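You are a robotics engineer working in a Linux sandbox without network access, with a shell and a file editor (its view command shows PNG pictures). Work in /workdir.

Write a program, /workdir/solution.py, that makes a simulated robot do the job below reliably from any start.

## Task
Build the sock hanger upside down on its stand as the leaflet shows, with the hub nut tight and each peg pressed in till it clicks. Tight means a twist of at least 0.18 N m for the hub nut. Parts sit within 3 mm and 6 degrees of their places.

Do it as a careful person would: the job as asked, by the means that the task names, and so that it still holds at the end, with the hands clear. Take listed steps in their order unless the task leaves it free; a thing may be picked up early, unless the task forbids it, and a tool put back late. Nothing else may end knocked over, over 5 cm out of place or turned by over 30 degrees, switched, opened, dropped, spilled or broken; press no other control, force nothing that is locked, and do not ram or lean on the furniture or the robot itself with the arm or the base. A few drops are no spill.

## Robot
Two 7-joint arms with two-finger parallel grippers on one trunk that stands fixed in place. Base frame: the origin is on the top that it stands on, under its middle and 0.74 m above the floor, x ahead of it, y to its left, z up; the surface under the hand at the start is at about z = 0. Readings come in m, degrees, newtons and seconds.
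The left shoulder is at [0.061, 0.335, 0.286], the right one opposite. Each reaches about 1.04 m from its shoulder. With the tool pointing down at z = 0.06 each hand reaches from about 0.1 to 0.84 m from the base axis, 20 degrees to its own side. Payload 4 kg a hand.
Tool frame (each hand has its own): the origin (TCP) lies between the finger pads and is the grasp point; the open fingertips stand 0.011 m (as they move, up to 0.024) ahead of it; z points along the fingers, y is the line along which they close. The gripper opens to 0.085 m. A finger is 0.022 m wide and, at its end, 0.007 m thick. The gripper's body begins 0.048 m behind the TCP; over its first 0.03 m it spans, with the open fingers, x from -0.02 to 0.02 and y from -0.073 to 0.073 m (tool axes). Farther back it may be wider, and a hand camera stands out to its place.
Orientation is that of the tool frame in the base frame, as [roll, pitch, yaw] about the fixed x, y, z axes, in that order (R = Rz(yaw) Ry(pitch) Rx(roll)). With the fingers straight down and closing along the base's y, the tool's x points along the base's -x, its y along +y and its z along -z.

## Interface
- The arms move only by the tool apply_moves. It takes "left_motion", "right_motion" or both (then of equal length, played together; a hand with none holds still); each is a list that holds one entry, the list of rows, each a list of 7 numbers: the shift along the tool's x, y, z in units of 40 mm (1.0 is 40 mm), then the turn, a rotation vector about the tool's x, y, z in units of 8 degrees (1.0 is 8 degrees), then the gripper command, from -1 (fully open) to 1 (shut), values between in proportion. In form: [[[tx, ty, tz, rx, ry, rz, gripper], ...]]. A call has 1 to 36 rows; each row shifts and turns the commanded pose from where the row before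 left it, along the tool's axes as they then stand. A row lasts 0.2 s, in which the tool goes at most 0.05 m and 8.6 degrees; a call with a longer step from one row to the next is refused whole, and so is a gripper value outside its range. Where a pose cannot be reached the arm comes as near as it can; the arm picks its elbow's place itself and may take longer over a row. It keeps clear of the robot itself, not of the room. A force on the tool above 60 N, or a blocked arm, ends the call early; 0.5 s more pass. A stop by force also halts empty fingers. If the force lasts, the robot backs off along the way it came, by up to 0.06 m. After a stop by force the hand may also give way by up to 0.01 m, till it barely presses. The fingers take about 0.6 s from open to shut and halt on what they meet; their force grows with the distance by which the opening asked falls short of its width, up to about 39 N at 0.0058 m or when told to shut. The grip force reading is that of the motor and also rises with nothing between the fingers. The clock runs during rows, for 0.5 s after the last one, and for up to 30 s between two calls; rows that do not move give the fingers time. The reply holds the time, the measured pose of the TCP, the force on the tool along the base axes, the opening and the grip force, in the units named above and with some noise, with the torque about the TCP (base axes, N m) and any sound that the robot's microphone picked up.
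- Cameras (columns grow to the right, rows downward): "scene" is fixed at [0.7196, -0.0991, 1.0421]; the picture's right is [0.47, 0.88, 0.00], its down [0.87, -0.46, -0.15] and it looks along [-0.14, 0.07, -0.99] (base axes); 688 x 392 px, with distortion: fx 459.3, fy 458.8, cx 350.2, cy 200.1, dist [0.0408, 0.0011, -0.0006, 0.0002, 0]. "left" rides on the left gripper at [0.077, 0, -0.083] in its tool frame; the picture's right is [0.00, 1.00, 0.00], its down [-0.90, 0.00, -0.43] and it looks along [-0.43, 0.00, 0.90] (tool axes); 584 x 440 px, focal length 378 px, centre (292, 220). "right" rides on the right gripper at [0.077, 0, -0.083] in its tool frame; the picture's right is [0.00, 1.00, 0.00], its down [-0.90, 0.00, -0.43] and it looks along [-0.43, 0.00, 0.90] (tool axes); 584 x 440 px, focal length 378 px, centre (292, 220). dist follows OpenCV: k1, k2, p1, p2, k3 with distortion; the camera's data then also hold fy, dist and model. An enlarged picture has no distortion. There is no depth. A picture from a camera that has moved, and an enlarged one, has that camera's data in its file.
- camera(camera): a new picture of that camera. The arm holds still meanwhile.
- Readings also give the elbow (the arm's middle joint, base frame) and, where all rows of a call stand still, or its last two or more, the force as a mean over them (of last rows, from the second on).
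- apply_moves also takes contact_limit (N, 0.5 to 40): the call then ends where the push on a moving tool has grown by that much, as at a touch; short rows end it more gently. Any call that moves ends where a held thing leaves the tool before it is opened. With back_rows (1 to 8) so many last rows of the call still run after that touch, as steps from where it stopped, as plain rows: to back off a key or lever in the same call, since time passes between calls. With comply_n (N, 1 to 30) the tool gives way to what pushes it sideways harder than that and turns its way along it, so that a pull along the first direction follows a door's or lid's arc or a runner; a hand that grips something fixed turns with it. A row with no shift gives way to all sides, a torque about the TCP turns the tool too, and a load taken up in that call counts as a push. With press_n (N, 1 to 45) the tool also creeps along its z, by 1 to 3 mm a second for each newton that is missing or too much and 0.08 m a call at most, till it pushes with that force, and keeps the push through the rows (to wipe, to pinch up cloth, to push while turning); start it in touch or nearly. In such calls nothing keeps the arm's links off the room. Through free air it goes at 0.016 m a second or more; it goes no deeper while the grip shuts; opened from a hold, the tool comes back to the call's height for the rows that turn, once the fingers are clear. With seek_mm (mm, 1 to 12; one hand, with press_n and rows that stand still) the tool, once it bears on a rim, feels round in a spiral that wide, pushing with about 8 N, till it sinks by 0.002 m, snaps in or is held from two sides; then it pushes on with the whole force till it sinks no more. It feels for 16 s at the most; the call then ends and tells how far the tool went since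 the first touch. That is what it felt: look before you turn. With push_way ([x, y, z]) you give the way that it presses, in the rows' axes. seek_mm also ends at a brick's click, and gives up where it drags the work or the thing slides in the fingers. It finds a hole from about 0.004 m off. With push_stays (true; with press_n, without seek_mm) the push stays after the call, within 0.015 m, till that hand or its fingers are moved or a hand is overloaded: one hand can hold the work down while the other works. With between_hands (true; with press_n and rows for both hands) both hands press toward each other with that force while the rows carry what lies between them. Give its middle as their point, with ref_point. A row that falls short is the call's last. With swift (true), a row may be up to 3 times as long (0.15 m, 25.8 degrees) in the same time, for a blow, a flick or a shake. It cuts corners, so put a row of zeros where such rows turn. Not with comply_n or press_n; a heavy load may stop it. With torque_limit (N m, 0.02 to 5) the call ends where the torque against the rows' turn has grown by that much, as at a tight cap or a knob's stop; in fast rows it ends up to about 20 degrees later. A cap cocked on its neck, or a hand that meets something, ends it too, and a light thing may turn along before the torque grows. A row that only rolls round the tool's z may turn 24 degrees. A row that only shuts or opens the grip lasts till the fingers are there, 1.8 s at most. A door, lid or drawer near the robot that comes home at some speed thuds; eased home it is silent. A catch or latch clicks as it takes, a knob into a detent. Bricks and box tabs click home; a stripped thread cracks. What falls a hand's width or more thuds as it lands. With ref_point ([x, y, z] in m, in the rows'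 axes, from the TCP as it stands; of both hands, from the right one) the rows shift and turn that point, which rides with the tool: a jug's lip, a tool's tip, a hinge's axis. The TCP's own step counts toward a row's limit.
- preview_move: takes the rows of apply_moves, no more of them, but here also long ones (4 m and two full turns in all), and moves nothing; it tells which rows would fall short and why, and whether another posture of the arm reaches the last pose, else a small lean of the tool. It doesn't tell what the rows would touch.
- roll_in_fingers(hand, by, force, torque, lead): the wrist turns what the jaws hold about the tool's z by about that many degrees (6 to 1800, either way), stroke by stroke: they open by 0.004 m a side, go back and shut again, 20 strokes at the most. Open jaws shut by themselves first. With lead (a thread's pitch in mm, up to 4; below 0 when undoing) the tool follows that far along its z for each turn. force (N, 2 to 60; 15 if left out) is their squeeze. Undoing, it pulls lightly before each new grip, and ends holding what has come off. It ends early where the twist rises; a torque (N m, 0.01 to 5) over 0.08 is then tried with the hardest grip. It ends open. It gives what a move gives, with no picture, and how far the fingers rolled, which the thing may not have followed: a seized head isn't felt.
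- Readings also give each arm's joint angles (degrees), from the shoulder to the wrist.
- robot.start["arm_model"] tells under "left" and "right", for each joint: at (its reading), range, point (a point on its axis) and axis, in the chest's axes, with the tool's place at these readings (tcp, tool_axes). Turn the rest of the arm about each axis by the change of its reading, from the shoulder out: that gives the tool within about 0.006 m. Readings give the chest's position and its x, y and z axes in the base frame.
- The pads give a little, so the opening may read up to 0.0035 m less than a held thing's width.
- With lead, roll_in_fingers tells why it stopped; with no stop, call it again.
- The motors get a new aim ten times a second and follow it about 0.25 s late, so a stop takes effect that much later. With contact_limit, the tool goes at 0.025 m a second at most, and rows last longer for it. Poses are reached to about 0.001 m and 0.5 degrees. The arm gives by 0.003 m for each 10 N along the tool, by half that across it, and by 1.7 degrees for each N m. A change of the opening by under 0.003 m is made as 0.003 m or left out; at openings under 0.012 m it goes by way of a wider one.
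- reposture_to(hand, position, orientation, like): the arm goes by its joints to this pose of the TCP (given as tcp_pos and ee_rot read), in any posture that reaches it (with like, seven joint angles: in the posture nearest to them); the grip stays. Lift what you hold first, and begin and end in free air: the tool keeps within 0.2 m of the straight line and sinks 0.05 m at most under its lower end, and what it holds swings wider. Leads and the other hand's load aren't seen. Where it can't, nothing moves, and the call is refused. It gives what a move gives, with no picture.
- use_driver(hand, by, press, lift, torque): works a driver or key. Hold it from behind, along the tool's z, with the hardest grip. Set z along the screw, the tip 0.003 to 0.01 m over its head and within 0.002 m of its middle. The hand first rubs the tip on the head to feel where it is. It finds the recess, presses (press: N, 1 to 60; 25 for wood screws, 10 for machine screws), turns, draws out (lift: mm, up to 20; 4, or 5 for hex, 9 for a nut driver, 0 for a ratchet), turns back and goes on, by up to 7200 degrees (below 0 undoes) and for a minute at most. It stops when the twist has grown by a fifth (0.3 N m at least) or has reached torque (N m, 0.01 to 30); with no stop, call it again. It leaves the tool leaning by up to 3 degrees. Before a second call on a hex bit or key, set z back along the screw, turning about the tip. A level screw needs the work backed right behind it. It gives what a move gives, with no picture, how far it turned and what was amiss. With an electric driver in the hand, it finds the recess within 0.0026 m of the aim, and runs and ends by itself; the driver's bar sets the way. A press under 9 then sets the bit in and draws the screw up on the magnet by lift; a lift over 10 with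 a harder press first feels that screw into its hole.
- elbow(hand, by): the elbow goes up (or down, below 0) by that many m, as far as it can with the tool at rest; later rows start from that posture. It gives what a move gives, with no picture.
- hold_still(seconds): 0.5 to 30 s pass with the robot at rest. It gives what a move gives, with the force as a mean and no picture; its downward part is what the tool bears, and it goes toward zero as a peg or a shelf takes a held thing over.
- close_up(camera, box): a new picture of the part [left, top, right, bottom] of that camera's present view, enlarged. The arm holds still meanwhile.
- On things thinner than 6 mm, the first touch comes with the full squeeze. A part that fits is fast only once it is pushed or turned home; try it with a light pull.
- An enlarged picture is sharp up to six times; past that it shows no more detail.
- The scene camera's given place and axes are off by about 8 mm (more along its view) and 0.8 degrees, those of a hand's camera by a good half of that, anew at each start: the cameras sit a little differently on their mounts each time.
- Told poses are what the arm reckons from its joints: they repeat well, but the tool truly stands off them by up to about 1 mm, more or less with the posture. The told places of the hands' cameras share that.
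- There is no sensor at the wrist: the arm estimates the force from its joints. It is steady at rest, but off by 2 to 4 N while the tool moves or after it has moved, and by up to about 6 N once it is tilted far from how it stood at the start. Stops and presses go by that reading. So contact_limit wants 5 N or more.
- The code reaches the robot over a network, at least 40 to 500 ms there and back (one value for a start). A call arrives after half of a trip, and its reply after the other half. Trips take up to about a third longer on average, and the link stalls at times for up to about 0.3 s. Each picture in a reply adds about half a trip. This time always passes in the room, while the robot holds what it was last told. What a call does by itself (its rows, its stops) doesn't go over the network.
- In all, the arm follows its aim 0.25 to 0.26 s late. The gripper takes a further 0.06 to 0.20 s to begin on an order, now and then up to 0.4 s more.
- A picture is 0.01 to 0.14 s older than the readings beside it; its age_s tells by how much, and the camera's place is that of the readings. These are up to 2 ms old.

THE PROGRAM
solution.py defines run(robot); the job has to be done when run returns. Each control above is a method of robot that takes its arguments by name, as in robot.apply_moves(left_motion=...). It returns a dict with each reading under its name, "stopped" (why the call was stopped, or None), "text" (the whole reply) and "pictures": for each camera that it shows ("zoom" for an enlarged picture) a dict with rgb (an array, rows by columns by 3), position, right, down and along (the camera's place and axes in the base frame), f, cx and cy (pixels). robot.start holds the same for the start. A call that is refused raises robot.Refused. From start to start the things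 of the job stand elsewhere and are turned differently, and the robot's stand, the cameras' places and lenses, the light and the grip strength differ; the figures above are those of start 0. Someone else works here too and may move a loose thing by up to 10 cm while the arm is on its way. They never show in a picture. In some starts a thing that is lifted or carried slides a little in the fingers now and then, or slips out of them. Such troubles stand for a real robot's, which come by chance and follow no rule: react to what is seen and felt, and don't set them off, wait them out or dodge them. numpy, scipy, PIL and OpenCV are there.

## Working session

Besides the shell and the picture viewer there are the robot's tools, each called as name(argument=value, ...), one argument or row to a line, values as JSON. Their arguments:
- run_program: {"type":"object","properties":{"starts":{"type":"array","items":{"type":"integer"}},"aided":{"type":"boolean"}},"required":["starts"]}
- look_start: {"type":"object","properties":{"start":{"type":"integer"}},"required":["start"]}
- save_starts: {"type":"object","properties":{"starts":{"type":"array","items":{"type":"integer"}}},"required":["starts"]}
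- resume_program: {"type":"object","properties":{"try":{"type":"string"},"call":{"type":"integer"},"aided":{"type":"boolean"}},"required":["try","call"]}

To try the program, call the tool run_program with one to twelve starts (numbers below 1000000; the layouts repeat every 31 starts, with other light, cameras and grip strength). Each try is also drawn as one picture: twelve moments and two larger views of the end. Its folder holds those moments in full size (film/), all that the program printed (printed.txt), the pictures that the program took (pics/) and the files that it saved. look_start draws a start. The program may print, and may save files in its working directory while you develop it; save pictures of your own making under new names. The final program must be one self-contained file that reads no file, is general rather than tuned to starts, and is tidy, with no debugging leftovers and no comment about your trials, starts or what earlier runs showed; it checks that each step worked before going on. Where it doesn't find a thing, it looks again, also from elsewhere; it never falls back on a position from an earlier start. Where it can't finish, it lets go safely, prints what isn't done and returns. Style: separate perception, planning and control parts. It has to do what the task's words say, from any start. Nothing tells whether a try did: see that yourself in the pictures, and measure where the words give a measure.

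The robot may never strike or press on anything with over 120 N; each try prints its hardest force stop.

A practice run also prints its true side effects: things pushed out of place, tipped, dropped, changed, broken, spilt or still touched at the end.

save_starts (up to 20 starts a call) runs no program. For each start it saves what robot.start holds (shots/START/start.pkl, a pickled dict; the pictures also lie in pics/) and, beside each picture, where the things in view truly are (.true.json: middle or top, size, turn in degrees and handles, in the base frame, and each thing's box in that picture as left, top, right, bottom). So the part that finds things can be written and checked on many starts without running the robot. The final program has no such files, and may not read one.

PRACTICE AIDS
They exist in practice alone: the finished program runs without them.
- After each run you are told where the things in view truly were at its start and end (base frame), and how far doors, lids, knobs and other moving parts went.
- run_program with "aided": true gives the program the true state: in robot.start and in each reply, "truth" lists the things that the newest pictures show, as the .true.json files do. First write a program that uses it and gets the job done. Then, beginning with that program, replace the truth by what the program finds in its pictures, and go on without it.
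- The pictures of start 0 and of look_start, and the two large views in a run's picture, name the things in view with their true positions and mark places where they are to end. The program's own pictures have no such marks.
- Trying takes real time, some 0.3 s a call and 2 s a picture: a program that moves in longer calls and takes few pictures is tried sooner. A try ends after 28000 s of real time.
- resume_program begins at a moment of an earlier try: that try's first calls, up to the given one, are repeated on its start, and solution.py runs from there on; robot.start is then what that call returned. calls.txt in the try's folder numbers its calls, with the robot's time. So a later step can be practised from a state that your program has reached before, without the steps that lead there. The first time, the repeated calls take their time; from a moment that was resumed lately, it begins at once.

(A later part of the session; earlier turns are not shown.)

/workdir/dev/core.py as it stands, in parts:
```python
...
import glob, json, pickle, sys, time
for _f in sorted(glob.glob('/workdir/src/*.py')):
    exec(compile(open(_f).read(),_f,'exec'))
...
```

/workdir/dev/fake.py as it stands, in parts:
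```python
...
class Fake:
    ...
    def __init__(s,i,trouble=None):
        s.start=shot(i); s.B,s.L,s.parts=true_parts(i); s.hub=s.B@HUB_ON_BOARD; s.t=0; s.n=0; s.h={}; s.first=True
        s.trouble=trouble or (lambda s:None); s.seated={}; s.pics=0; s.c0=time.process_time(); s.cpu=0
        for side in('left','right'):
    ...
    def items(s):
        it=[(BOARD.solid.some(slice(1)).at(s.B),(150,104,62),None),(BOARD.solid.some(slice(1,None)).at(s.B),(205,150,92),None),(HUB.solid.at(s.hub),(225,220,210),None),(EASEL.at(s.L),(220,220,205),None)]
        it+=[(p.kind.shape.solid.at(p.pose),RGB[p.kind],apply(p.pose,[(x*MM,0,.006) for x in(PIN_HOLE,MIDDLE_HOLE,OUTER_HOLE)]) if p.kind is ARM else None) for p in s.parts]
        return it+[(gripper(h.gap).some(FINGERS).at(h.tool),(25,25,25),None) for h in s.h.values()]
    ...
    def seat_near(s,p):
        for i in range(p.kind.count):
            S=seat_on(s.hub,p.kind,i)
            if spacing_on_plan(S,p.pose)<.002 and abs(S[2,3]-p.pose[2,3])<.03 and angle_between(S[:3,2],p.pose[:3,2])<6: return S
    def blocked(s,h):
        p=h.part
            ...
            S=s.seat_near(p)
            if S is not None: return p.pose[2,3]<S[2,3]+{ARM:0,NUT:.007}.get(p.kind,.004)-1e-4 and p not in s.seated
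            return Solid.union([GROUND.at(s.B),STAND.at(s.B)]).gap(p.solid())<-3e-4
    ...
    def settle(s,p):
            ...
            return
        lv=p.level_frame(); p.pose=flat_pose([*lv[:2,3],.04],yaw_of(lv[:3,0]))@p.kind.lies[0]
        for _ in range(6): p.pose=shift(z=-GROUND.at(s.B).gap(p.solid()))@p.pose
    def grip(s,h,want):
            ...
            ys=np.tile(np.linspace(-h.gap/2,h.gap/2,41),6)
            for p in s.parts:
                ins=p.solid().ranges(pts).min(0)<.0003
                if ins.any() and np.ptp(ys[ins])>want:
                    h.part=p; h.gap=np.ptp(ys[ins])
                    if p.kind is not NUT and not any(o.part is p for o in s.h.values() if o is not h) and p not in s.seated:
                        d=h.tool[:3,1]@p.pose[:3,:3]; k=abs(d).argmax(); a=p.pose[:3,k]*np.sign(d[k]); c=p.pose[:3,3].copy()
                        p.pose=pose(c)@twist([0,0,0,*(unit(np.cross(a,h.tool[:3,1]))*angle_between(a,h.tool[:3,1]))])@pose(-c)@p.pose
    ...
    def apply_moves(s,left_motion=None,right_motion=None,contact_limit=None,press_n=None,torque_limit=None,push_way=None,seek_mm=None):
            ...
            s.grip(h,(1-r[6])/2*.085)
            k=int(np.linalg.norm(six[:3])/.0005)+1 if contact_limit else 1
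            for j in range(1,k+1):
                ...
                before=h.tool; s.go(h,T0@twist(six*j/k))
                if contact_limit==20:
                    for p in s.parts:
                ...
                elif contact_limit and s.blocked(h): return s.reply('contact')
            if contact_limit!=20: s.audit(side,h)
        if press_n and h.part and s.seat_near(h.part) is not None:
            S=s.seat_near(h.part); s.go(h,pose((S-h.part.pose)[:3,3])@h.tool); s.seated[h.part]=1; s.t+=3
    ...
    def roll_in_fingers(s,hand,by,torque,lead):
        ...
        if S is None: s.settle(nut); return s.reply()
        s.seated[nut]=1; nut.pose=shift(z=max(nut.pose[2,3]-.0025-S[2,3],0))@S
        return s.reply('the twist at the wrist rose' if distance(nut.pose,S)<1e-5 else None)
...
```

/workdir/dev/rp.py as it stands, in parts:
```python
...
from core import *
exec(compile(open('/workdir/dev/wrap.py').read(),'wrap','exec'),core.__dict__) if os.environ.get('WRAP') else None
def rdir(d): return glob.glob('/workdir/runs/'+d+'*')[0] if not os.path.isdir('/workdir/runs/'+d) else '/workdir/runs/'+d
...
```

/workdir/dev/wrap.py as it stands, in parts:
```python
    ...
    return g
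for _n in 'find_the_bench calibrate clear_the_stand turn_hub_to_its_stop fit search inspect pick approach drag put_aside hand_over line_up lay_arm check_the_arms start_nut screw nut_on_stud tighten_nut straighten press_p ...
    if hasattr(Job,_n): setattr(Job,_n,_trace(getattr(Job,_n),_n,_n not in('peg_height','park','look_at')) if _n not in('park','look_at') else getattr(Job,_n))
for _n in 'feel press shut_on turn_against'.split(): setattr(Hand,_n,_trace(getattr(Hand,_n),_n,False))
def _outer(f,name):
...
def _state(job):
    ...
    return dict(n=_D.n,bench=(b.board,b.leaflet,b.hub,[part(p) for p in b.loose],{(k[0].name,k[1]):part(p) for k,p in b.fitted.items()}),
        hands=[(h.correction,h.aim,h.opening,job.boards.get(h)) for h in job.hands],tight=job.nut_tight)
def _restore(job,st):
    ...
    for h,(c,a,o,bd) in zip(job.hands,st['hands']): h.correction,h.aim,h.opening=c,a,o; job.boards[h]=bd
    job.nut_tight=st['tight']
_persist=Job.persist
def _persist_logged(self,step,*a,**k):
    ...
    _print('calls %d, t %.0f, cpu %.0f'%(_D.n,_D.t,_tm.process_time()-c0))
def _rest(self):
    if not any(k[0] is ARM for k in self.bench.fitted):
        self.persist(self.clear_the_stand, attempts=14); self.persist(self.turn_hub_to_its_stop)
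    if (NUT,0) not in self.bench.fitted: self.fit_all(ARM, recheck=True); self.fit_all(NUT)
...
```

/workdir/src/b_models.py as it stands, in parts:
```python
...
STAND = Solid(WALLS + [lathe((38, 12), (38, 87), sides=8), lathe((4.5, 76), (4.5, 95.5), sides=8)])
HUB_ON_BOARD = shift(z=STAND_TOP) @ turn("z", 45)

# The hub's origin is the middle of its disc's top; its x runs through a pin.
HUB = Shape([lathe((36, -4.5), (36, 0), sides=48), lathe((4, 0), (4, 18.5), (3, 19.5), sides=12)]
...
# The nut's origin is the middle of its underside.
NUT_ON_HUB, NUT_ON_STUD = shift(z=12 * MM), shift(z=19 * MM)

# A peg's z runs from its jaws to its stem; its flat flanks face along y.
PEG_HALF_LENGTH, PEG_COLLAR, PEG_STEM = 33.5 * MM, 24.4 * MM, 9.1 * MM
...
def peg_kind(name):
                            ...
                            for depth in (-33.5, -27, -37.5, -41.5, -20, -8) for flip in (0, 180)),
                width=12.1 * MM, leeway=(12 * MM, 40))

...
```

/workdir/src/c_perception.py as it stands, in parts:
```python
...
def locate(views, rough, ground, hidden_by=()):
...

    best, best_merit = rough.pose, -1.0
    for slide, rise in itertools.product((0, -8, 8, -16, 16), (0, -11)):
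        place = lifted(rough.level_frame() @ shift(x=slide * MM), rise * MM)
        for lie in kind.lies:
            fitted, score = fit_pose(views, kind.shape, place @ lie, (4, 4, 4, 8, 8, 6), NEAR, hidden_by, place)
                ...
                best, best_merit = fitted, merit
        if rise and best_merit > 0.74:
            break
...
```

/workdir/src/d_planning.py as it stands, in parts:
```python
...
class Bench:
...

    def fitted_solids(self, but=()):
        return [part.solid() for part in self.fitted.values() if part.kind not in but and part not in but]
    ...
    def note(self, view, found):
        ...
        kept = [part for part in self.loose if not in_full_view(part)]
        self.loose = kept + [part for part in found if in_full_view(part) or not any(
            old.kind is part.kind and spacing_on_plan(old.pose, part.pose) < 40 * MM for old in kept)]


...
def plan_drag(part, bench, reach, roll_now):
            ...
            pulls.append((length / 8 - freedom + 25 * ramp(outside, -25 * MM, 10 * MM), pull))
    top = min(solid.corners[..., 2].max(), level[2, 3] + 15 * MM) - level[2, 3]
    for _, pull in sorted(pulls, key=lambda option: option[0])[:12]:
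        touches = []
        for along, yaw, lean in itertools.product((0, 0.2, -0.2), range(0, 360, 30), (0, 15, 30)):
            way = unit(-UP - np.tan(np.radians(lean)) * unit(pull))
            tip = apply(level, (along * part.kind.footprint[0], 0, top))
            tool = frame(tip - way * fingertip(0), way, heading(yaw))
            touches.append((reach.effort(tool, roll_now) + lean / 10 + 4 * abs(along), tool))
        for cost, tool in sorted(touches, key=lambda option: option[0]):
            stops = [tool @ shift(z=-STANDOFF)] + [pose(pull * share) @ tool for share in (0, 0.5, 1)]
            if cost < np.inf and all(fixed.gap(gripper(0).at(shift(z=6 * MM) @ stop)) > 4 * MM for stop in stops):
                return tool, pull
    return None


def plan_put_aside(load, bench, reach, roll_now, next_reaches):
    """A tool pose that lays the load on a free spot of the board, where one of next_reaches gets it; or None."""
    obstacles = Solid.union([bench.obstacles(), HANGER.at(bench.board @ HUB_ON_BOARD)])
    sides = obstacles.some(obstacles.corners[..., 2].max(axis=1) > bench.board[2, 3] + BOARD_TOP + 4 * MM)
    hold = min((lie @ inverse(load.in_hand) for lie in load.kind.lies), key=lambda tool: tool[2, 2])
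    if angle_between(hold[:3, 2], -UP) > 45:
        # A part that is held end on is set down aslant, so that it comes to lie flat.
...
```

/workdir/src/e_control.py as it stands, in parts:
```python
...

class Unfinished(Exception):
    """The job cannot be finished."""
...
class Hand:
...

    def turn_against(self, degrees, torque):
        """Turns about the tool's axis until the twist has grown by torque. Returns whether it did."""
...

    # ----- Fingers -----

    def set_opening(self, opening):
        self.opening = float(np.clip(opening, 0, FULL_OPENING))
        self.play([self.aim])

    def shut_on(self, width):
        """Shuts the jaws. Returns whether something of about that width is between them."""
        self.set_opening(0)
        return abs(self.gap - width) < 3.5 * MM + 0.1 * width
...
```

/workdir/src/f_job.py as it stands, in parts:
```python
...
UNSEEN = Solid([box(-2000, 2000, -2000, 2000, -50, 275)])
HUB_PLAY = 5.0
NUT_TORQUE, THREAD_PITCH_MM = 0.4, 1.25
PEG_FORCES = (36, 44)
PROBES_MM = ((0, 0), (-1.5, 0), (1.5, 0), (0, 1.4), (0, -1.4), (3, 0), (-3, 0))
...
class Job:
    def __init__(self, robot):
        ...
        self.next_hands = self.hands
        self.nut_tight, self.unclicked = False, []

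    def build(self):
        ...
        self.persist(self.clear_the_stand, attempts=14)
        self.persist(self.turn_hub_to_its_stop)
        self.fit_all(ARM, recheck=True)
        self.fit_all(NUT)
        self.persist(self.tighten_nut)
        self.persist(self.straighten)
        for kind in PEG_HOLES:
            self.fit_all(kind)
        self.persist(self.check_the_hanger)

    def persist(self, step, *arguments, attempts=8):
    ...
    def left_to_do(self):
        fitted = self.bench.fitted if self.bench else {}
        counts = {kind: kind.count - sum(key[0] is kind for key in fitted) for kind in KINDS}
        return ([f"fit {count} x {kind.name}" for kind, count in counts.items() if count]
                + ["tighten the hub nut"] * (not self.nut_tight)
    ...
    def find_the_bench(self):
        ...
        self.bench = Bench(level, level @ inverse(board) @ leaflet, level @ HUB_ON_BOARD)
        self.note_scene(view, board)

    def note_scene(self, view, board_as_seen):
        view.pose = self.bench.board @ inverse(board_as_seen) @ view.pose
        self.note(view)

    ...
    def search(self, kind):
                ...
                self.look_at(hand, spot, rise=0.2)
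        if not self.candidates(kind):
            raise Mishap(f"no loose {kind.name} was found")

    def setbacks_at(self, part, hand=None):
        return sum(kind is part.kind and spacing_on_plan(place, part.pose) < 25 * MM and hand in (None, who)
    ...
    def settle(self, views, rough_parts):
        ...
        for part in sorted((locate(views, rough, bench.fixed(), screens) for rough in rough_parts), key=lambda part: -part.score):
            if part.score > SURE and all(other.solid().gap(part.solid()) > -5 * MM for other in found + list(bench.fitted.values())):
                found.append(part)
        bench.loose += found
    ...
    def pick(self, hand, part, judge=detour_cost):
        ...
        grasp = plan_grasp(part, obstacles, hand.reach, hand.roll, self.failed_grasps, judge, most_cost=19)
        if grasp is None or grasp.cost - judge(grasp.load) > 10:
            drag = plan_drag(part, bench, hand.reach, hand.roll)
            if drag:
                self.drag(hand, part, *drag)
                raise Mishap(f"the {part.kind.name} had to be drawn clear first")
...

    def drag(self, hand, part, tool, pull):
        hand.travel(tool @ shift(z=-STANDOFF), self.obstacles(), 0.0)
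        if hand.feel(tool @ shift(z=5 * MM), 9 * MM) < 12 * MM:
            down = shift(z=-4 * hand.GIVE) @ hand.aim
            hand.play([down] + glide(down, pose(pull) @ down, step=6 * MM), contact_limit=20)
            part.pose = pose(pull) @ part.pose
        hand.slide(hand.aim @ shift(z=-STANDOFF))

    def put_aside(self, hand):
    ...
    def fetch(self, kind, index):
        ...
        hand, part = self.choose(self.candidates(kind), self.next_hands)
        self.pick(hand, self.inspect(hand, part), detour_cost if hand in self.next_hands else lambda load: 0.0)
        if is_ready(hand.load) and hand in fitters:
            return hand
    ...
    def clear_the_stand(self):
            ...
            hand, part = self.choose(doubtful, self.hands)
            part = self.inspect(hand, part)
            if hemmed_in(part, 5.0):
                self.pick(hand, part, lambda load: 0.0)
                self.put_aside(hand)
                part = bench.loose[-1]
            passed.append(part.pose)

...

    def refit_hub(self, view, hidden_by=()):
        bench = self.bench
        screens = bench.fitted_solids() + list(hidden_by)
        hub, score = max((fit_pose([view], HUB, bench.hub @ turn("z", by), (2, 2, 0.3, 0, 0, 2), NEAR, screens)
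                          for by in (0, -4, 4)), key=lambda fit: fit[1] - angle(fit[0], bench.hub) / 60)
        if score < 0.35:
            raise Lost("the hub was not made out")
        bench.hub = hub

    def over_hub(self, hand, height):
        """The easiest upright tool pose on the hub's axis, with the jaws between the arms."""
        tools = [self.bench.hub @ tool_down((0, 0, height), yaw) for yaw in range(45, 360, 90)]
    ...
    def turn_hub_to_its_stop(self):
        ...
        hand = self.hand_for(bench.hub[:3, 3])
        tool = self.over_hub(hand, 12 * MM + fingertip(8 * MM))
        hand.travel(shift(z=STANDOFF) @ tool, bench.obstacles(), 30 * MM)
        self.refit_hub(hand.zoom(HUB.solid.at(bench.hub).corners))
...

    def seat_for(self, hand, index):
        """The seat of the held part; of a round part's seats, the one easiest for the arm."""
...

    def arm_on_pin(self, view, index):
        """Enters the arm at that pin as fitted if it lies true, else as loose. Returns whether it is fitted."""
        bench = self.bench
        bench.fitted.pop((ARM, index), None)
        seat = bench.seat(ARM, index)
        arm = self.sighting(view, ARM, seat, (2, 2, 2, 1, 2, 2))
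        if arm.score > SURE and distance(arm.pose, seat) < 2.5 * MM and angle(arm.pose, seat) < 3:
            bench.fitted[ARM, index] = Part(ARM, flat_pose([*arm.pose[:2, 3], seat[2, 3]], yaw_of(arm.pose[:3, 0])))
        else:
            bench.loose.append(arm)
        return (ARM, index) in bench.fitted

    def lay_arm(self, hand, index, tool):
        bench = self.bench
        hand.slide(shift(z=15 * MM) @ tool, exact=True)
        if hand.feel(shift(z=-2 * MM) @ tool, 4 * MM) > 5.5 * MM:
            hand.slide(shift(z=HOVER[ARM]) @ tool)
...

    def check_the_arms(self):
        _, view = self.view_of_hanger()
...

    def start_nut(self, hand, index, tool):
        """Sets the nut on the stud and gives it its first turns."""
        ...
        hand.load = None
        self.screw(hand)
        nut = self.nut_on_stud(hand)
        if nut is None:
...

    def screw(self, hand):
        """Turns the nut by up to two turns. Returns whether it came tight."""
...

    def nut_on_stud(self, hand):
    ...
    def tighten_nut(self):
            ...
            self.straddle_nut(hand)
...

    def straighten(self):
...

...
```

```bash
cd /workdir; cp -r src /tmp/src_before_flip; head -8 /tmp/edit1.py > /tmp/ed.py; cat > /tmp/e2.py <<'EOF'
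exec(open('/tmp/ed.py').read().split("B, C, D")[0]); B, C, D, E, F = ['/workdir/src/' + n for n in ('b_models.py', 'c_perception.py', 'd_planning.py', 'e_control.py', 'f_job.py')]
# models
sub(B, "leeway=(12 * MM, 40))", "leeway=(12 * MM, 20))")
sub(B, '''HUB_ON_BOARD = shift(z=STAND_TOP) @ turn("z", 45)
''', '''HUB_ON_BOARD = shift(z=STAND_TOP) @ turn("z", 45)
HUB_PLAY = 4.9  # how far the hub can turn in its stand, either way
''')
# perception
sub(C, '''    best, best_merit = rough.pose, -1.0
    for slide, rise in itertools.product((0, -8, 8, -16, 16), (0, -11)):
''', '''    best, best_merit = rough.pose, -1.0
    slides = [slide for slide in range(-48, 49, 8) if abs(slide) * MM < 0.4 * kind.footprint[0]]
    for slide, rise in itertools.product(sorted(slides, key=abs), (0, -11)):
''')
sub(C, "        if rise and best_merit > 0.74:", "        if rise and best_merit > (0.9 if kind is ARM else 0.74):")
# planning
sub(D, '''        self.loose = kept + [part for part in found if in_full_view(part) or not any(
            old.kind is part.kind and spacing_on_plan(old.pose, part.pose) < 40 * MM for old in kept)]
''', '''        new = [part for part in found if in_full_view(part) or not any(
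            old.kind is part.kind and spacing_on_plan(old.pose, part.pose) < 40 * MM for old in kept)]
        self.loose = [part for part in kept + new if self.lacking(part.kind)]
''')
sub(D, '''    def fitted_solids(self, but=()):''', '''    def lacking(self, kind):
        return kind.count - sum(part.kind is kind for part in self.fitted.values())

    def fitted_solids(self, but=()):''')
s = open(D).read()
a, b = s.index("    top = min(solid.corners[..., 2].max(), level[2, 3] + 15 * MM)"), s.index("def plan_put_aside")
s = s[:a] + '''    top = min(solid.corners[..., 2].max(), level[2, 3] + 15 * MM) - level[2, 3]
    touches = []
    for along, yaw, axis, lean in itertools.product((0, 0.2, -0.2), range(0, 360, 30), "xy", range(-45, 46, 15)):
        tool = tool_down(apply(level, (along * part.kind.footprint[0], 0, top)), yaw) @ turn(axis, lean)
        lowest_edge = -np.sign(tool[2, :2].round(3)) * (11 * MM, 7 * MM)
        tool = tool @ shift(*-lowest_edge, -fingertip(0))
        touches.append((reach.effort(tool, roll_now) + abs(lean) / 10 + 4 * abs(along), tool))

    def is_clear(*tools):
        return all(fixed.gap(gripper(0).at(shift(z=4 * MM) @ tool)) > 3 * MM for tool in tools)

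    tools = list(itertools.islice((tool for cost, tool in sorted(touches, key=lambda option: option[0])
                                   if cost < np.inf and is_clear(tool, tool @ shift(z=-STANDOFF))), 30))
    return next(((tool, pull) for _, pull in sorted(pulls, key=lambda option: option[0])[:16] for tool in tools
                 if is_clear(*(pose(pull * share) @ tool for share in (1, 0.5, 0.2)))), None)


''' + s[b:]
open(D, 'w').write(s)
sub(D, '''    hold = min((lie @ inverse(load.in_hand) for lie in load.kind.lies), key=lambda tool: tool[2, 2])
''', '''    hold = min((turn("x", over) @ lie @ inverse(load.in_hand) for over in (0, 180) for lie in load.kind.lies),
               key=lambda tool: round(tool[2, 2], 3))
''')
# control
sub(E, '''class Unfinished(Exception):''', '''class UpsideDown(Exception):
    """A peg sinks home without a click: its arm, whose faces look alike, lies the wrong way up."""

    def __init__(self, index):
        super().__init__(f"arm {index + 1} lies upside down")
        self.index = index


class Unfinished(Exception):''')
sub(E, '''    def turn_against(self''', '''    def wipe(self, pull, force):
        """Bears down on what it touches and draws it along."""
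        rows = [self.aim] * 3 + glide(self.aim, pose(pull) @ self.aim, step=5 * MM)
        self.play(rows, press_n=force, push_way=(-UP @ self.aim[:3, :3]).tolist())
        self.aim = self.tool

    def turn_against(self''')
sub(E, '''    # ----- Fingers -----
''', '''    # ----- Fingers -----

    def screw(self, degrees, torque):
        """Rolls the nut along its thread, stroke by stroke. Returns why it stopped early, or an empty text."""
        reply = self.link.call("roll_in_fingers", hand=self.side, by=degrees, torque=torque,
                               lead=float(np.copysign(THREAD_PITCH_MM, degrees)))
        self.aim, self.opening = self.tool, self.gap
        return reply["stopped"] or ""
''')
sub(B, '''NUT_ON_HUB, NUT_ON_STUD = shift(z=12 * MM), shift(z=19 * MM)
''', '''NUT_ON_HUB, NUT_ON_STUD = shift(z=12 * MM), shift(z=19 * MM)
THREAD_PITCH_MM = 1.25
''')
# job
sub(F, '''HUB_PLAY = 5.0
NUT_TORQUE, THREAD_PITCH_MM = 0.4, 1.25
''', '''NUT_TORQUE = 0.4
''')
sub(F, '''        self.nut_tight, self.unclicked = False, []
''', '''        self.first_arms, self.doubts = [], [0.0] * ARM.count
        self.nut_tight, self.unclicked = False, []
''')
sub(F, '''        self.persist(self.turn_hub_to_its_stop)
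        self.fit_all(ARM, recheck=True)
        self.fit_all(NUT)
        self.persist(self.tighten_nut)
        self.persist(self.straighten)
        for kind in PEG_HOLES:
            self.fit_all(kind)
        self.persist(self.check_the_hanger)
''', '''        for _ in range(5):
            try:
                return self.assemble()
            except UpsideDown as finding:
                print(f"Undoing the nut: {finding}.")
                self.persist(self.take_nut_off)
                self.persist(self.turn_arm_over, finding.index)
        raise Unfinished("the pegs do not click into one of the arms")

    def assemble(self):
        """The steps of the leaflet. The arms that may have tumbled over get their pegs first."""
        self.persist(self.turn_hub_to_its_stop)
        for _ in range(5):
            self.fit_all(ARM, range(ARM.count))
            if self.persist(self.check_the_arms):
                break
        if self.bench.lacking(ARM):
            raise Unfinished("the arms do not stay on their pins")
        self.fit_all(NUT, [0])
        self.persist(self.tighten_nut)
        self.persist(self.straighten)
        for kind in PEG_HOLES:
            self.fit_all(kind, sorted(range(kind.count), key=lambda index: -self.doubts[index]))
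        self.persist(self.check_the_hanger)
''')
sub(F, '''        fitted = self.bench.fitted if self.bench else {}
        counts = {kind: kind.count - sum(key[0] is kind for key in fitted) for kind in KINDS}
''', '''        counts = {kind: self.bench.lacking(kind) if self.bench else kind.count for kind in KINDS}
''')
sub(F, '''        self.note_scene(view, board)

''', '''        self.note_scene(view, board)
        self.first_arms = [part.pose for part in self.bench.loose
                           if part.kind is ARM and beyond_board(part.pose[:3, 3], level) < 0]

''')
sub(F, '''        if not self.candidates(kind):
            raise Mishap(f"no loose {kind.name} was found")
''', '''        if not self.candidates(kind):
            self.setbacks = []
            raise Mishap(f"no loose {kind.name} was found")
''')
sub(F, '''            if part.score > SURE and all(other.solid().gap(part.solid()) > -5 * MM for other in found + list(bench.fitted.values())):
''', '''            others = [BOARD.solid.at(bench.board)] + bench.fitted_solids() + [other.solid() for other in found]
            if part.score > SURE and all(other.gap(part.solid()) > -5 * MM for other in others):
''')
sub(F, "self.drag(hand, part, *drag)", "self.drag(hand, *drag)")
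sub(F, '''    def drag(self, hand, part, tool, pull):
        hand.travel(tool @ shift(z=-STANDOFF), self.obstacles(), 0.0)
        if hand.feel(tool @ shift(z=5 * MM), 9 * MM) < 12 * MM:
            down = shift(z=-4 * hand.GIVE) @ hand.aim
            hand.play([down] + glide(down, pose(pull) @ down, step=6 * MM), contact_limit=20)
            part.pose = pose(pull) @ part.pose
        hand.slide(hand.aim @ shift(z=-STANDOFF))
''', '''    def drag(self, hand, tool, pull):
        hand.travel(tool @ shift(z=-STANDOFF), self.obstacles(), 0.0)
        hand.slide(shift(z=5 * MM) @ tool, exact=True)
        if hand.feel(shift(z=-4 * MM) @ tool, 7 * MM) < 8 * MM:
            hand.wipe(pull, 7)
        hand.slide(hand.aim @ shift(z=-STANDOFF))
''')
sub(F, '''        self.pick(hand, self.inspect(hand, part), detour_cost if hand in self.next_hands else lambda load: 0.0)
''', '''        part = self.inspect(hand, part)
        if kind is ARM:
            stray = min((spacing_on_plan(part.pose, place) for place in self.first_arms), default=0.0)
            self.doubts[index] = max(self.doubts[index], stray * (stray > 25 * MM))
        self.pick(hand, part, detour_cost if hand in self.next_hands else lambda load: 0.0)
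''')
sub(F, '''    def refit_hub(self, view, hidden_by=()):
        bench = self.bench
''', '''    def refit_hub(self, view, hidden_by=()):
        """Follows the hub. Seen close to its stop, it is taken to stand there."""
        bench = self.bench
''')
sub(F, '''                          for by in (0, -4, 4)), key=lambda fit: fit[1] - angle(fit[0], bench.hub) / 60)
        if score < 0.35:
            raise Lost("the hub was not made out")
        bench.hub = hub
''', '''                          for by in (0, -4, 4)), key=lambda fit: fit[1] - angle(fit[0], bench.hub) / 60)
        if score < 0.25:
            raise Lost("the hub was not made out")
        bench.hub = hub
        if abs(bench.hub_slack()) < 3:
            bench.hub = fit_pose([view], HUB, hub @ turn("z", -bench.hub_slack()), (1, 1, 0.3, 0, 0, 0), FINE, screens)[0]
''')
sub(D, '''    def lacking(self, kind):''', '''    def hub_slack(self):
        """How far the hub can still turn the way that the nut is tightened."""
        return self.hanger_yaw() + HUB_PLAY

    def lacking(self, kind):''')
s = open(F).read()
a, b = s.index("        tool = self.over_hub(hand, 12 * MM + fingertip(8 * MM))\n        hand.travel"), s.index("    def seat_for")
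s = s[:a] + '''        height = 13.5 * MM + fingertip(8 * MM)
        hand.travel(shift(z=STANDOFF) @ self.over_hub(hand, height), bench.obstacles(), 30 * MM)
        self.refit_hub(hand.zoom(HUB.solid.at(bench.hub).corners))
        tool = self.over_hub(hand, height)
        hand.slide(shift(z=12 * MM) @ tool, exact=True)
        turned = hand.feel(tool) < 3 * MM and hand.shut_on(8 * MM)
        if turned:
            hand.turn_against(bench.hub_slack() + 3, 0.25)
            bench.move_hanger(bench.hub @ turn("z", -bench.hub_slack()) @ inverse(bench.hub))
        hand.set_opening(30 * MM)
        hand.slide(shift(z=STANDOFF) @ hand.aim)
        self.refit_hub(hand.zoom(HUB.solid.at(bench.hub).corners))
        if not turned or abs(bench.hub_slack()) > 4:
            raise Mishap("the hub did not turn to its stop")

    def fit_all(self, kind, indices):
        for index in indices:
            if (kind, index) not in self.bench.fitted:
                self.persist(self.fit, kind, index, attempts=12)
                print(f"Fitted {kind.name} {kind.count - self.bench.lacking(kind)} of {kind.count}.")

    def fit(self, kind, index):
        if kind in PEG_HOLES and abs(self.bench.hanger_yaw()) > 2:
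            self.straighten()
        self.seat_load(self.fetch(kind, index), index)
        self.setbacks = []

    def seat_load(self, hand, index):
        kind = hand.load.kind
        seat_it = {ARM: self.lay_arm, NUT: self.start_nut}.get(kind, self.press_peg)
        if not any(seat_it(hand, index, self.line_up(hand, index)) for _ in range(3)):
            raise Mishap(f"the {kind.name} does not go onto its seat")

''' + s[b:]
a, b = s.index("    def arm_on_pin"), s.index("    def lay_arm")
s = s[:a] + '''    def arm_on_pin(self, view, index):
        """Enters the arm at that pin as fitted if it lies flat on it, else as loose. Returns whether it is fitted."""
        bench = self.bench
        bench.fitted.pop((ARM, index), None)
        seat, pin = bench.seat(ARM, index), shift(x=PIN_HOLE * MM)
        for by in (0, -4, 4, -8, 8):
            arm = self.sighting(view, ARM, seat @ pin @ turn("z", by) @ inverse(pin), (2, 2, 2, 1, 2, 2))
            if (arm.score > 0.6 and distance(arm.pose @ pin, seat @ pin) < 2.5 * MM
                    and angle_between(arm.pose[:3, 2], UP) < 3):
                place = flat_pose([*arm.pose[:2, 3], seat[2, 3]], yaw_of(arm.pose[:3, 0]))
                bench.fitted[ARM, index] = Part(ARM, place)
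                return True
        bench.loose.append(Part(ARM, seat, SURE))
        return False

''' + s[b:]
a, b = s.index("    def check_the_arms"), s.index("    def start_nut")
s = s[:a] + '''    def grip_arm(self, place):
        """Shuts a hand on the outer half of the arm that lies at about that place. Returns the hand."""
        hand = self.hand_for(place[:3, 3])
        tool = min((place @ shift(x=38 * MM) @ ARM.grips[0] @ turn("z", flip) for flip in (0, 180)),
                   key=lambda tool: hand.reach.effort(tool, hand.roll))
        hand.travel(shift(z=STANDOFF) @ tool, self.bench.obstacles(), ARM.width + 2 * RELEASE)
        hand.slide(shift(z=14 * MM) @ tool, exact=True)
        if hand.feel(tool) > 3.5 * MM or not hand.shut_on(ARM.width):
            hand.release()
            hand.slide(shift(z=STANDOFF) @ tool)
            raise Mishap("the fingers missed the arm")
        return hand

    def check_the_arms(self):
        """Returns whether all arms lie true. Those that lie askew on their pins are nudged into line."""
        bench = self.bench
        _, view = self.view_of_hanger()
        self.refit_hub(view)
        if not all([self.arm_on_pin(view, index) for index in range(ARM.count)]):
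            return False
        if abs(bench.hub_slack()) > 1:
            self.turn_hub_to_its_stop()
            return False
        askew = [index for index in range(ARM.count) if angle(bench.fitted[ARM, index].pose, bench.seat(ARM, index)) > 1.3]
        for index in askew:
            hand = self.grip_arm(bench.seat(ARM, index))
            bench.fitted[ARM, index].pose = bench.seat(ARM, index)
            hand.release()
            hand.slide(shift(z=STANDOFF) @ hand.aim)
        return not askew

    def turn_arm_over(self, index):
        """One hand lifts an arm off its pin; the other takes it from below and lays it back."""
        bench = self.bench
        _, view = self.view_of_hanger()
        self.refit_hub(view)
        if (ARM, index) in bench.fitted and self.arm_on_pin(view, index):
            hand = self.grip_arm(bench.fitted[ARM, index].pose)
            arm = bench.fitted.pop((ARM, index))
            hand.load = Load(ARM, inverse(hand.tool) @ arm.pose @ turn("x", 180), ARM.width)
            hand.slide(shift(z=HOVER[ARM]) @ hand.aim)
            self.hand_over(hand, self.partner(hand))
            self.seat_load(self.partner(hand), index)

''' + s[b:]
a, b = s.index("    def screw(self, hand):"), s.index("    def nut_on_stud")
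s = s[:a] + s[b:]
s = s.replace("        self.screw(hand)\n", "        hand.screw(720, NUT_TORQUE)\n")
s = s.replace('''            tight = self.screw(hand) and hand.shut_on(NUT.width) and hand.turn_against(25, NUT_TORQUE)
''', '''            tight = ("twist" in hand.screw(720, NUT_TORQUE) and hand.shut_on(NUT.width)
                     and hand.turn_against(25, NUT_TORQUE))
''')
s = s.replace('''    def straighten(self):''', '''    def take_nut_off(self):
        bench = self.bench
        self.nut_tight = False
        for _ in range(8):
            if (NUT, 0) not in bench.fitted:
                return
            hand = self.hand_for(bench.hub[:3, 3])
            self.straddle_nut(hand)
            hand.screw(-1080, 3 * NUT_TORQUE)
            bench.move_hanger(bench.hub @ turn("z", HUB_PLAY - bench.hanger_yaw()) @ inverse(bench.hub))
            if hand.gap > NUT.width + 3 * MM:
                self.nut_on_stud(hand)
            elif hand.shut_on(NUT.width):
                del bench.fitted[NUT, 0]
                hand.load = Load(NUT, inverse(NUT.grips[0]), NUT.width)
                hand.slide(shift(z=STANDOFF) @ hand.aim)
                self.put_aside(hand)
        raise Mishap("the nut does not come off")

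    def straighten(self):''')
a, b = s.index("    def press_peg"), s.index("    def check_the_hanger")
s = s[:a] + '''    def draw_peg_out(self, hand, index):
        """Lifts the held peg. Returns whether it came out; if the hanger came along, sets that down again."""
        arm, down, lift = self.bench.fitted[ARM, index], hand.aim, 10 * MM
        hand.slide(shift(z=lift) @ down)
        view = hand.zoom(arm.solid().corners)
        screens = self.bench.fitted_solids(but=[ARM]) + [hand.held().solid()]
        seen, _ = max((fit_pose([view], ARM.shape, shift(z=rise) @ arm.pose, (0.3, 1.5, 4, 1, 1, 1), FINE, screens)
                       for rise in (0, lift / 2, lift)), key=lambda fit: fit[1])
        if seen[2, 3] - arm.pose[2, 3] < 0.4 * lift:
            hand.slide(shift(z=HOVER[hand.load.kind]) @ down)
            return True
        hand.feel(down)
        return False

    def press_peg(self, hand, index, tool):
        bench, kind = self.bench, hand.load.kind
        self.link.heard_click()
        touched_at = self.find_hole(hand, tool, bench.seat(kind, index))
        clicked = any(hand.press(force, -UP) for force in PEG_FORCES)
        if not clicked:
            sunk = min(touched_at, self.peg_height(hand, kind, index)) < 3 * MM
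            if self.draw_peg_out(hand, index):
                if sunk and (YELLOW_PEG, index) not in bench.fitted:
                    raise UpsideDown(index)
                return False
        overlap = apply(inverse(hand.load.in_hand), fingertip(kind.width) * UP)[2] + PEG_HALF_LENGTH
        hand.release()
        hand.slide(shift(z=overlap + 16 * MM) @ tool)
        height = self.peg_height(hand, kind, index)
        peg = Part(kind, bench.seat(kind, index), 0.6)
        if not clicked and height == np.inf:
            bench.loose.append(peg)
            raise Mishap(f"the {kind.name} is not in its hole")
        bench.fitted[kind, index] = peg
        if not clicked or 5 * MM < height < np.inf:
            clicked = self.push_on_peg(hand, peg.pose) or clicked
        if not clicked:
            self.unclicked.append((kind, index))
        return True

''' + s[b:]
s = s.replace('''and ends where it sinks deepest."""''', '''and ends where it sinks deepest.

        Returns how far the peg then stands above its seat.
        """''')
s = s.replace('''        if deepest != probe:
            touch(deepest)
''', '''        return heights[probe] if deepest == probe else touch(deepest)
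''')
open(F, 'w').write(s)
EOF
python /tmp/e2.py && cat dev/core.py && python - <<'E'
s=open('/workdir/dev/wrap.py').read()
s=s.replace("check_the_hanger look_at park'","check_the_hanger look_at park take_nut_off turn_arm_over grip_arm draw_peg_out'").replace("'feel press shut_on turn_against'","'feel press shut_on turn_against screw wipe'")
s=s[:s.index("def _rest(self):")]+'''def _rest(self):
    self.assemble()
'''
s=s.replace("tight=job.nut_tight)","tight=job.nut_tight,doubts=(job.first_arms,job.doubts))").replace("    job.nut_tight=st['tight']","    job.nut_tight=st['tight']\n    if 'doubts' in st: job.first_arms,job.doubts=st['doubts']")
open('/workdir/dev/wrap.py','w').write(s)
E
```

```text
import os; os.environ.setdefault('OMP_NUM_THREADS','1')
import glob, json, pickle, sys, time
for _f in sorted(glob.glob('/workdir/src/*.py')):
    exec(compile(open(_f).read(),_f,'exec'))
sys.path.insert(0,'/workdir/dev')
from mont import mont
np.set_printoptions(precision=3,suppress=True,linewidth=200)
def load(d): return pickle.load(open('/workdir/runs/'+d+'/log.pkl','rb'))
def shot(i): return pickle.load(open('/workdir/shots/%d/start.pkl'%i,'rb'))
def truth(i): return json.load(open('/workdir/shots/%d/pics/000_scene.true.json'%i))['things']
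def true_board(T):
    t=[t for t in T if 'board' in t['name']][0]; return flat_pose(t['centre'][:2]+[0],t['yaw'])
def true_leaflet(T):
    t=[t for t in T if 'leaflet' in t['name']][0]; return flat_pose(t['centre'][:2]+[0],t['yaw'])@shift(y=-.0965)
def img(v): return np.clip(v.tones[:,:,::-1],0,255).astype(np.uint8).copy()
def draw(v,shape,W,im=None,col=(0,255,0),hidden_by=()):
    im=img(v) if im is None else im
    for u in Sight(v,shape,hidden_by).lay_out(inverse(v.pose)@W).round().astype(int): im[u[1],u[0]]=col
    return im
def draw_solid(v,solid,im,col=(255,0,255)):
    for c in v.project(solid.corners): cv2.polylines(im,[cv2.convexHull(np.clip(c,-1e4,1e4).astype(np.int32))],True,col,1)
    return im
COL={ARM:(255,255,0),NUT:(255,255,255),YELLOW_PEG:(0,255,255),RED_PEG:(0,0,255)}
def draw_parts(v,parts,im):
    for p in parts:
        l,w=p.kind.footprint
        u=v.project(apply(p.pose,[(l/2,w/2,0),(-l/2,w/2,0),(-l/2,-w/2,0),(l/2,-w/2,0)])).round().astype(np.int32)
        cv2.polylines(im,[u],True,COL[p.kind],1); cv2.putText(im,'%d'%(p.score*100),tuple(map(int,u[0])),0,.4,(0,255,0),1)
    return im
def tool_of(r,n): return pose(r[n+'_tcp_pos'],Rotation.from_euler('xyz',r[n+'_ee_rot'],degrees=True).as_matrix())
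```

```bash
cd /workdir; cat dev/truthparts.py; python - <<'E'
exec(open('/tmp/ed.py').read().split("B, C, D")[0]); K='/workdir/dev/fake.py'
sub(K,"[(x*MM,0,.006) for x in(PIN_HOLE,MIDDLE_HOLE,OUTER_HOLE)]","[(x*MM,0,z) for z in(.006,-.006) for x in(PIN_HOLE,MIDDLE_HOLE,OUTER_HOLE)]")
sub(K,"            S=seat_on(s.hub,p.kind,i)\n","            S=seat_on(s.hub,p.kind,i)\n            if p.kind is ARM and p.pose[2,2]<0: S=S@turn('x',180)\n")
sub(K,"    def blocked(s,h):","    def limp(s,p): return p.kind in PEG_HOLES and any(q.kind is ARM and q.pose[2,2]<0 and q.solid().gap(p.solid())<.002 for q in s.seated)\n    def blocked(s,h):")
sub(K,"{ARM:0,NUT:.007}.get(p.kind,.004)","{ARM:0,NUT:.007}.get(p.kind,0 if s.limp(p) else .004)")
sub(K,"        if press_n and h.part and s.seat_near(h.part) is not None:","        if press_n and h.part and s.seat_near(h.part) is not None and not s.limp(h.part):")
sub(K,"                    h.part=p; h.gap=np.ptp(ys[ins])\n","                    h.part=p; h.gap=np.ptp(ys[ins])\n                    if p.kind is ARM: s.seated.pop(p,0)\n")
sub(K,"        s.seated[nut]=1; nut.pose=","""        if by<0:
            D=s.hub@turn('z',4.9-wrap(yaw_of(s.hub[:3,0])-yaw_of(s.B[:3,0])-45,90))@inverse(s.hub); s.hub=D@s.hub
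            for p in s.seated: p.pose=D@p.pose
            nut.pose=shift(z=.003)@nut.pose; h.tool=shift(z=.003)@h.tool
            if nut.pose[2,3]-S[2,3]>.007: del s.seated[nut]; h.part=nut; h.gap=.028
            return s.reply()
        s.seated[nut]=1; nut.pose=""")
sub(K,"if contact_limit==20:","if press_n and not h.part:")
sub(K,"if contact_limit!=20: s.audit","if not press_n: s.audit")
sub(K,"k=int(np.linalg.norm(six[:3])/.0005)+1 if contact_limit else 1","k=int(np.linalg.norm(six[:3])/.0005)+1 if contact_limit or press_n else 1")
sub(K,"lv=p.level_frame(); p.pose=flat_pose([*lv[:2,3],.04],yaw_of(lv[:3,0]))@p.kind.lies[0]","lv=p.level_frame(); p.pose=flat_pose([*lv[:2,3],.04],yaw_of(lv[:3,0]))@p.kind.lies[0]@turn('x',180*(p.kind is ARM and p.pose[2,2]<0))")
sub(K,"        s.trouble=trouble or","        for p in s.parts:\n            if p.kind is ARM and p.pose[2,3]<.01: p.pose=p.pose@turn('x',180*(p.pose[2,2]>0))\n        s.trouble=trouble or")
E
cd dev; (timeout 560 python fake.py 0 > /tmp/f0.txt 2>&1 &  timeout 560 python fake.py 11t > /tmp/f1.txt 2>&1; wait); grep -v 'load hits arm' /tmp/f0.txt | uniq | tail -50;  grep -v 'load hits arm' /tmp/f1.txt | uniq | tail -50
```

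```text
def true_parts(i):
    """parts with poses from the truth; tilted ones are fitted by eye from yaw and tilt"""
    T=truth(i); B=true_board(T); out=[]; n=0
    for t in T:
        nm=t['name'].split()[-1]; c=np.array(t['centre'])
        if nm=='arm': out.append(Part(ARM,flat_pose(c,t['yaw'])))
        elif nm=='nut':
            y=apply(inverse(B),c)[1]
            out.append(Part(NUT,pose(c,B[:3,:3])@turn('x',-np.sign(y)*t['tilt'])@shift(z=-.0105)))
        elif nm=='peg':
            k=YELLOW_PEG if n%2==0 else RED_PEG; n+=1
            if t['tilt']==93: P=flat_pose(c,t['yaw']+180)@turn('y',87)
            else:
                y=apply(inverse(B),c)[1]; tl=t['tilt']
                P=pose(c,B[:3,:3])@turn('z',(0 if abs(tl-90)<8 else -90*np.sign(y)*(1 if tl<90 else -1)))@turn('y',tl)
            G=GROUND.at(B).gap(k.solid.at(P)); 
            out.append(Part(k,shift(z=-G if abs(G)<.004 else 0)@P))
    return B,true_leaflet(T),out
[0 0s] ==== start 0
[71 114s] Fitted arm 1 of 4.
[87 133s] Fitted arm 2 of 4.
[103 158s] Fitted arm 3 of 4.
[121 186s] Fitted arm 4 of 4.
[140 250s] Fitted hub nut 1 of 1.
[156 345s] The hub nut is tight.
[195 399s] Undoing the nut: arm 3 lies upside down.
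[196 399s]    !! call 196 right q7 -184
[196 399s]    !! call 196 right q7 -188
[198 405s]    !! call 198 right q7 -191
[199 406s]    !! call 199 right q7 -189
[200 407s]    !! call 200 right q7 -185
[200 407s]    !! call 200 right q7 -181
[220 548s]    !! call 220 right q7 -181
[222 554s]    !! call 222 right q7 -181
[223 555s]    !! call 223 right q7 -181
[224 556s]    !! call 224 right q7 -181
[244 593s]    !! call 244 left strain
[274 671s] Fitted hub nut 1 of 1.
[290 766s] The hub nut is tight.
[327 825s] Fitted yellow peg 1 of 4.
[353 870s] Fitted yellow peg 2 of 4.
[379 915s] Fitted yellow peg 3 of 4.
[404 959s] Fitted yellow peg 4 of 4.
[429 1002s] Fitted red peg 1 of 4.
[454 1047s] Fitted red peg 2 of 4.
[480 1093s] Fitted red peg 3 of 4.
[505 1134s] Fitted red peg 4 of 4.
[510 1142s] The sock hanger is built.
calls 510, t 1142, cpu 79
[510 1142s] calls 510 t 1142 cpu 48 pics 123 seated 13
[167 381s] The hub nut is tight.
[195 421s]    ** call 195 slid
[197 425s]    ** call 197 slid
[206 441s] Undoing the nut: arm 1 lies upside down.
[233 601s]    ** call 233 slid
[242 612s]    ** call 242 dropped arm
[242 617s] Trying again: the arm slipped out of the left hand.
[254 632s]    ** call 254 moved arm
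[260 648s] Trying again: the arm has moved.
[270 667s] Trying again: the arm needs another grip.
[291 703s] Fitted arm 4 of 4.
[310 764s] Fitted hub nut 1 of 1.
[326 859s] The hub nut is tight.
[349 891s]    ** call 349 dropped yellow peg
[349 891s] Trying again: the yellow peg does not sit in the left hand as it should.
[350 896s] Trying again: the yellow peg slipped out of the left hand.
[361 914s]    ** call 361 slid
[368 926s]    ** call 368 slid
[380 949s] Fitted yellow peg 1 of 4.
[394 969s]    ** call 394 slid
[402 981s]    ** call 402 dropped yellow peg
[402 983s] Trying again: the yellow peg slipped out of the left hand.
[413 1000s] Trying again: the fingers missed the yellow peg.
[417 1007s]    ** call 417 moved yellow peg
[435 1043s]    ** call 435 slid
[441 1053s] Undoing the nut: arm 2 lies upside down.
[448 1065s]    ** call 448 moved yellow peg
[519 1319s] Fitted hub nut 1 of 1.
[535 1414s] The hub nut is tight.
[573 1466s] Undoing the nut: arm 2 lies upside down.
[591 1568s]    ** call 591 moved yellow peg
[598 1615s]    ** call 598 dropped hub nut
[598 1617s] Trying again: the hub nut slipped out of the left hand.
[621 1655s]    ** call 621 moved yellow peg
[635 1670s] Trying again: the hub nut is not where it was seen.
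[644 1683s] Trying again: the right hand finds no grasp on the hub nut.
[648 1693s] Trying again: the left hand finds no grasp on the hub nut.
[652 1701s] Trying again: the right hand finds no grasp on the hub nut.
[656 1710s] Trying again: the left hand finds no grasp on the hub nut.
[660 1718s] Trying again: the right hand finds no grasp on the hub nut.
[664 1727s] Trying again: the left hand finds no grasp on the hub nut.
[695 1783s] Trying again: no loose hub nut was found.
[699 1788s] Trying again: the right hand finds no grasp on the hub nut.
[703 1797s] Trying again: the left hand finds no grasp on the hub nut.
[707 1805s] Trying again: the right hand finds no grasp on the hub nut.
[711 1813s] Trying again: the left hand finds no grasp on the hub nut.
[711 1813s] Stopped because the left hand finds no grasp on the hub nut.
[712 1819s] Not done: fit 1 x hub nut, fit 3 x yellow peg, fit 4 x red peg, tighten the hub nut.
calls 712, t 1819, cpu 166
[712 1819s] calls 712 t 1819 cpu 113 pics 183 seated 5
```

```bash
cd /workdir/dev; cat > /tmp/hem.py <<'E'
import sys; sys.path.insert(0,'/workdir/dev')
from core import *
exec(open('/workdir/dev/truthparts.py').read())
i=3; st=shot(i); B,L,parts=true_parts(i); R=[Reach(st,s) for s in('left','right')]
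rng=np.random.default_rng(int(sys.argv[1])); res={}
for kind,upto in ((RED_PEG,KINDS),(NUT,[ARM]),(ARM,[ARM])):
  for n in range(22):
    bench=Bench(B,L,B@HUB_ON_BOARD)
    for k in upto:
        for j in range(k.count-(k is kind)): bench.fitted[k,j]=Part(k,seat_on(bench.hub,k,j))
    while True:
        r=rng.uniform(.03,.14); P=B@flat_pose(heading(rng.uniform(0,360))*r+.04*UP,rng.uniform(0,360))@kind.lies[0]
        for _ in range(4): P=shift(z=-GROUND.at(B).gap(kind.solid.at(P)))@P
        g=Solid(WALLS+[lathe((12,12),(12,70))]).at(B).gap(kind.solid.at(P))
        if 0<g<.008: break
    part=Part(kind,P); bench.loose=[part]; log=[]; t0=time.time(); ok=False
    for step in range(6):
        reach=R[step%2]
        g=plan_grasp(part,bench.obstacles(but=part),reach,0,most_cost=19)
        if g is None or g.cost-detour_cost(g.load)>10:
            d=plan_drag(part,bench,reach,0)
            if d: part.pose=pose(d[1])@part.pose; log.append('drag%.0f/t%.0f'%(np.linalg.norm(d[1])*1000,angle_between(d[0][:3,2],-UP))); continue
        if g: log.append('grasp%.0f'%g.cost); ok=True; break
        log.append('none')
    loc=inverse(bench.hub)@P
    print(kind.name,'r%.0f'%(r*1000),'a%.0f'%wrap(yaw_of(loc[:3,3]),90),log,'%.1fs'%(time.time()-t0),'' if ok else 'FAIL')
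E
python /tmp/hem.py 1
```

```text
red peg r86 a28 ['grasp5'] 0.3s 
red peg r52 a-40 ['grasp15'] 0.8s 
red peg r60 a-44 ['drag50/t30', 'grasp4'] 1.1s 
red peg r136 a10 ['grasp7'] 0.4s 
red peg r57 a-38 ['grasp19'] 0.4s 
red peg r68 a-31 ['drag75/t30', 'grasp0'] 0.8s 
red peg r42 a29 ['grasp10'] 0.4s 
red peg r52 a39 ['drag50/t45', 'grasp1'] 1.0s 
red peg r97 a-26 ['grasp1'] 0.1s 
red peg r62 a-33 ['grasp16'] 0.4s 
red peg r38 a30 ['none', 'none', 'none', 'none', 'none', 'none'] 5.6s FAIL
red peg r33 a-23 ['grasp10'] 0.4s 
red peg r60 a-27 ['drag75/t30', 'grasp1'] 0.9s 
red peg r45 a39 ['grasp7'] 0.3s 
red peg r52 a45 ['none', 'none', 'none', 'none', 'none', 'none'] 5.2s FAIL
red peg r53 a-35 ['none', 'drag75/t30', 'grasp1'] 1.7s 
red peg r49 a38 ['none', 'drag75/t45', 'grasp4'] 1.9s 
red peg r48 a24 ['none', 'drag75/t45', 'grasp3'] 1.8s 
red peg r52 a36 ['none', 'drag75/t45', 'grasp4'] 1.9s 
red peg r62 a26 ['drag50/t30', 'grasp1'] 1.0s 
red peg r47 a-34 ['drag30/t45', 'grasp8'] 1.3s 
red peg r109 a-25 ['grasp1'] 0.1s 
hub nut r113 a-22 ['grasp0'] 0.0s 
hub nut r117 a18 ['grasp8'] 0.0s 
hub nut r125 a17 ['grasp0'] 0.0s 
hub nut r54 a44 ['drag75/t15', 'grasp0'] 0.3s 
hub nut r86 a-30 ['grasp14'] 0.0s 
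hub nut r82 a-28 ['grasp12'] 0.0s 
hub nut r70 a-31 ['grasp13'] 0.0s 
hub nut r65 a34 ['drag75/t30', 'grasp1'] 0.2s 
hub nut r65 a41 ['drag75/t15', 'grasp1'] 0.2s 
hub nut r73 a31 ['drag50/t0', 'grasp1'] 0.3s 
hub nut r108 a22 ['grasp4'] 0.0s 
hub nut r104 a-23 ['grasp3'] 0.0s 
hub nut r78 a-28 ['grasp14'] 0.1s 
hub nut r135 a15 ['grasp3'] 0.0s 
hub nut r98 a25 ['grasp6'] 0.0s 
hub nut r65 a39 ['drag50/t15', 'grasp1'] 0.2s 
hub nut r77 a28 ['grasp13'] 0.0s 
hub nut r81 a-27 ['grasp14'] 0.0s 
hub nut r111 a22 ['grasp1'] 0.0s 
hub nut r61 a38 ['drag75/t15', 'grasp0'] 0.3s 
hub nut r119 a21 ['grasp0'] 0.0s 
hub nut r103 a-22 ['grasp5'] 0.0s 
arm r86 a-19 ['drag75/t30', 'grasp1'] 0.4s 
arm r112 a-33 ['grasp1'] 0.1s 
arm r124 a9 ['grasp10'] 0.2s 
arm r132 a-31 ['grasp1'] 0.1s 
arm r112 a-34 ['grasp1'] 0.1s 
arm r126 a26 ['grasp2'] 0.1s 
arm r91 a22 ['drag50/t15', 'grasp1'] 0.5s 
arm r130 a19 ['grasp3'] 0.1s 
arm r36 a-42 ['drag75/t45', 'grasp3'] 0.5s 
arm r82 a42 ['grasp2'] 0.1s 
arm r129 a-33 ['grasp0'] 0.1s 
arm r96 a36 ['grasp3'] 0.1s 
arm r126 a11 ['grasp11'] 0.2s 
arm r127 a-14 ['grasp8'] 0.2s 
arm r86 a37 ['grasp3'] 0.1s 
arm r123 a-36 ['grasp1'] 0.1s 
arm r47 a40 ['drag75/t15', 'grasp4'] 0.5s 
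arm r136 a16 ['grasp4'] 0.1s 
arm r74 a-19 ['drag75/t45', 'grasp1'] 0.4s 
arm r133 a-19 ['grasp2'] 0.1s 
arm r104 a17 ['drag50/t15', 'grasp2'] 0.4s 
arm r134 a31 ['grasp0'] 0.1s 
```

```bash
cd /workdir; python - <<'E'
exec(open('/tmp/ed.py').read().split("B, C, D")[0]); F='/workdir/src/f_job.py'
sub(F,"        if grasp is None or grasp.cost - judge(grasp.load) > 10:","        if grasp is None or (grasp.cost - judge(grasp.load) > 10 and self.setbacks_at(part) < 3):")
E
dev/build.sh
```

```text
(no output)
```

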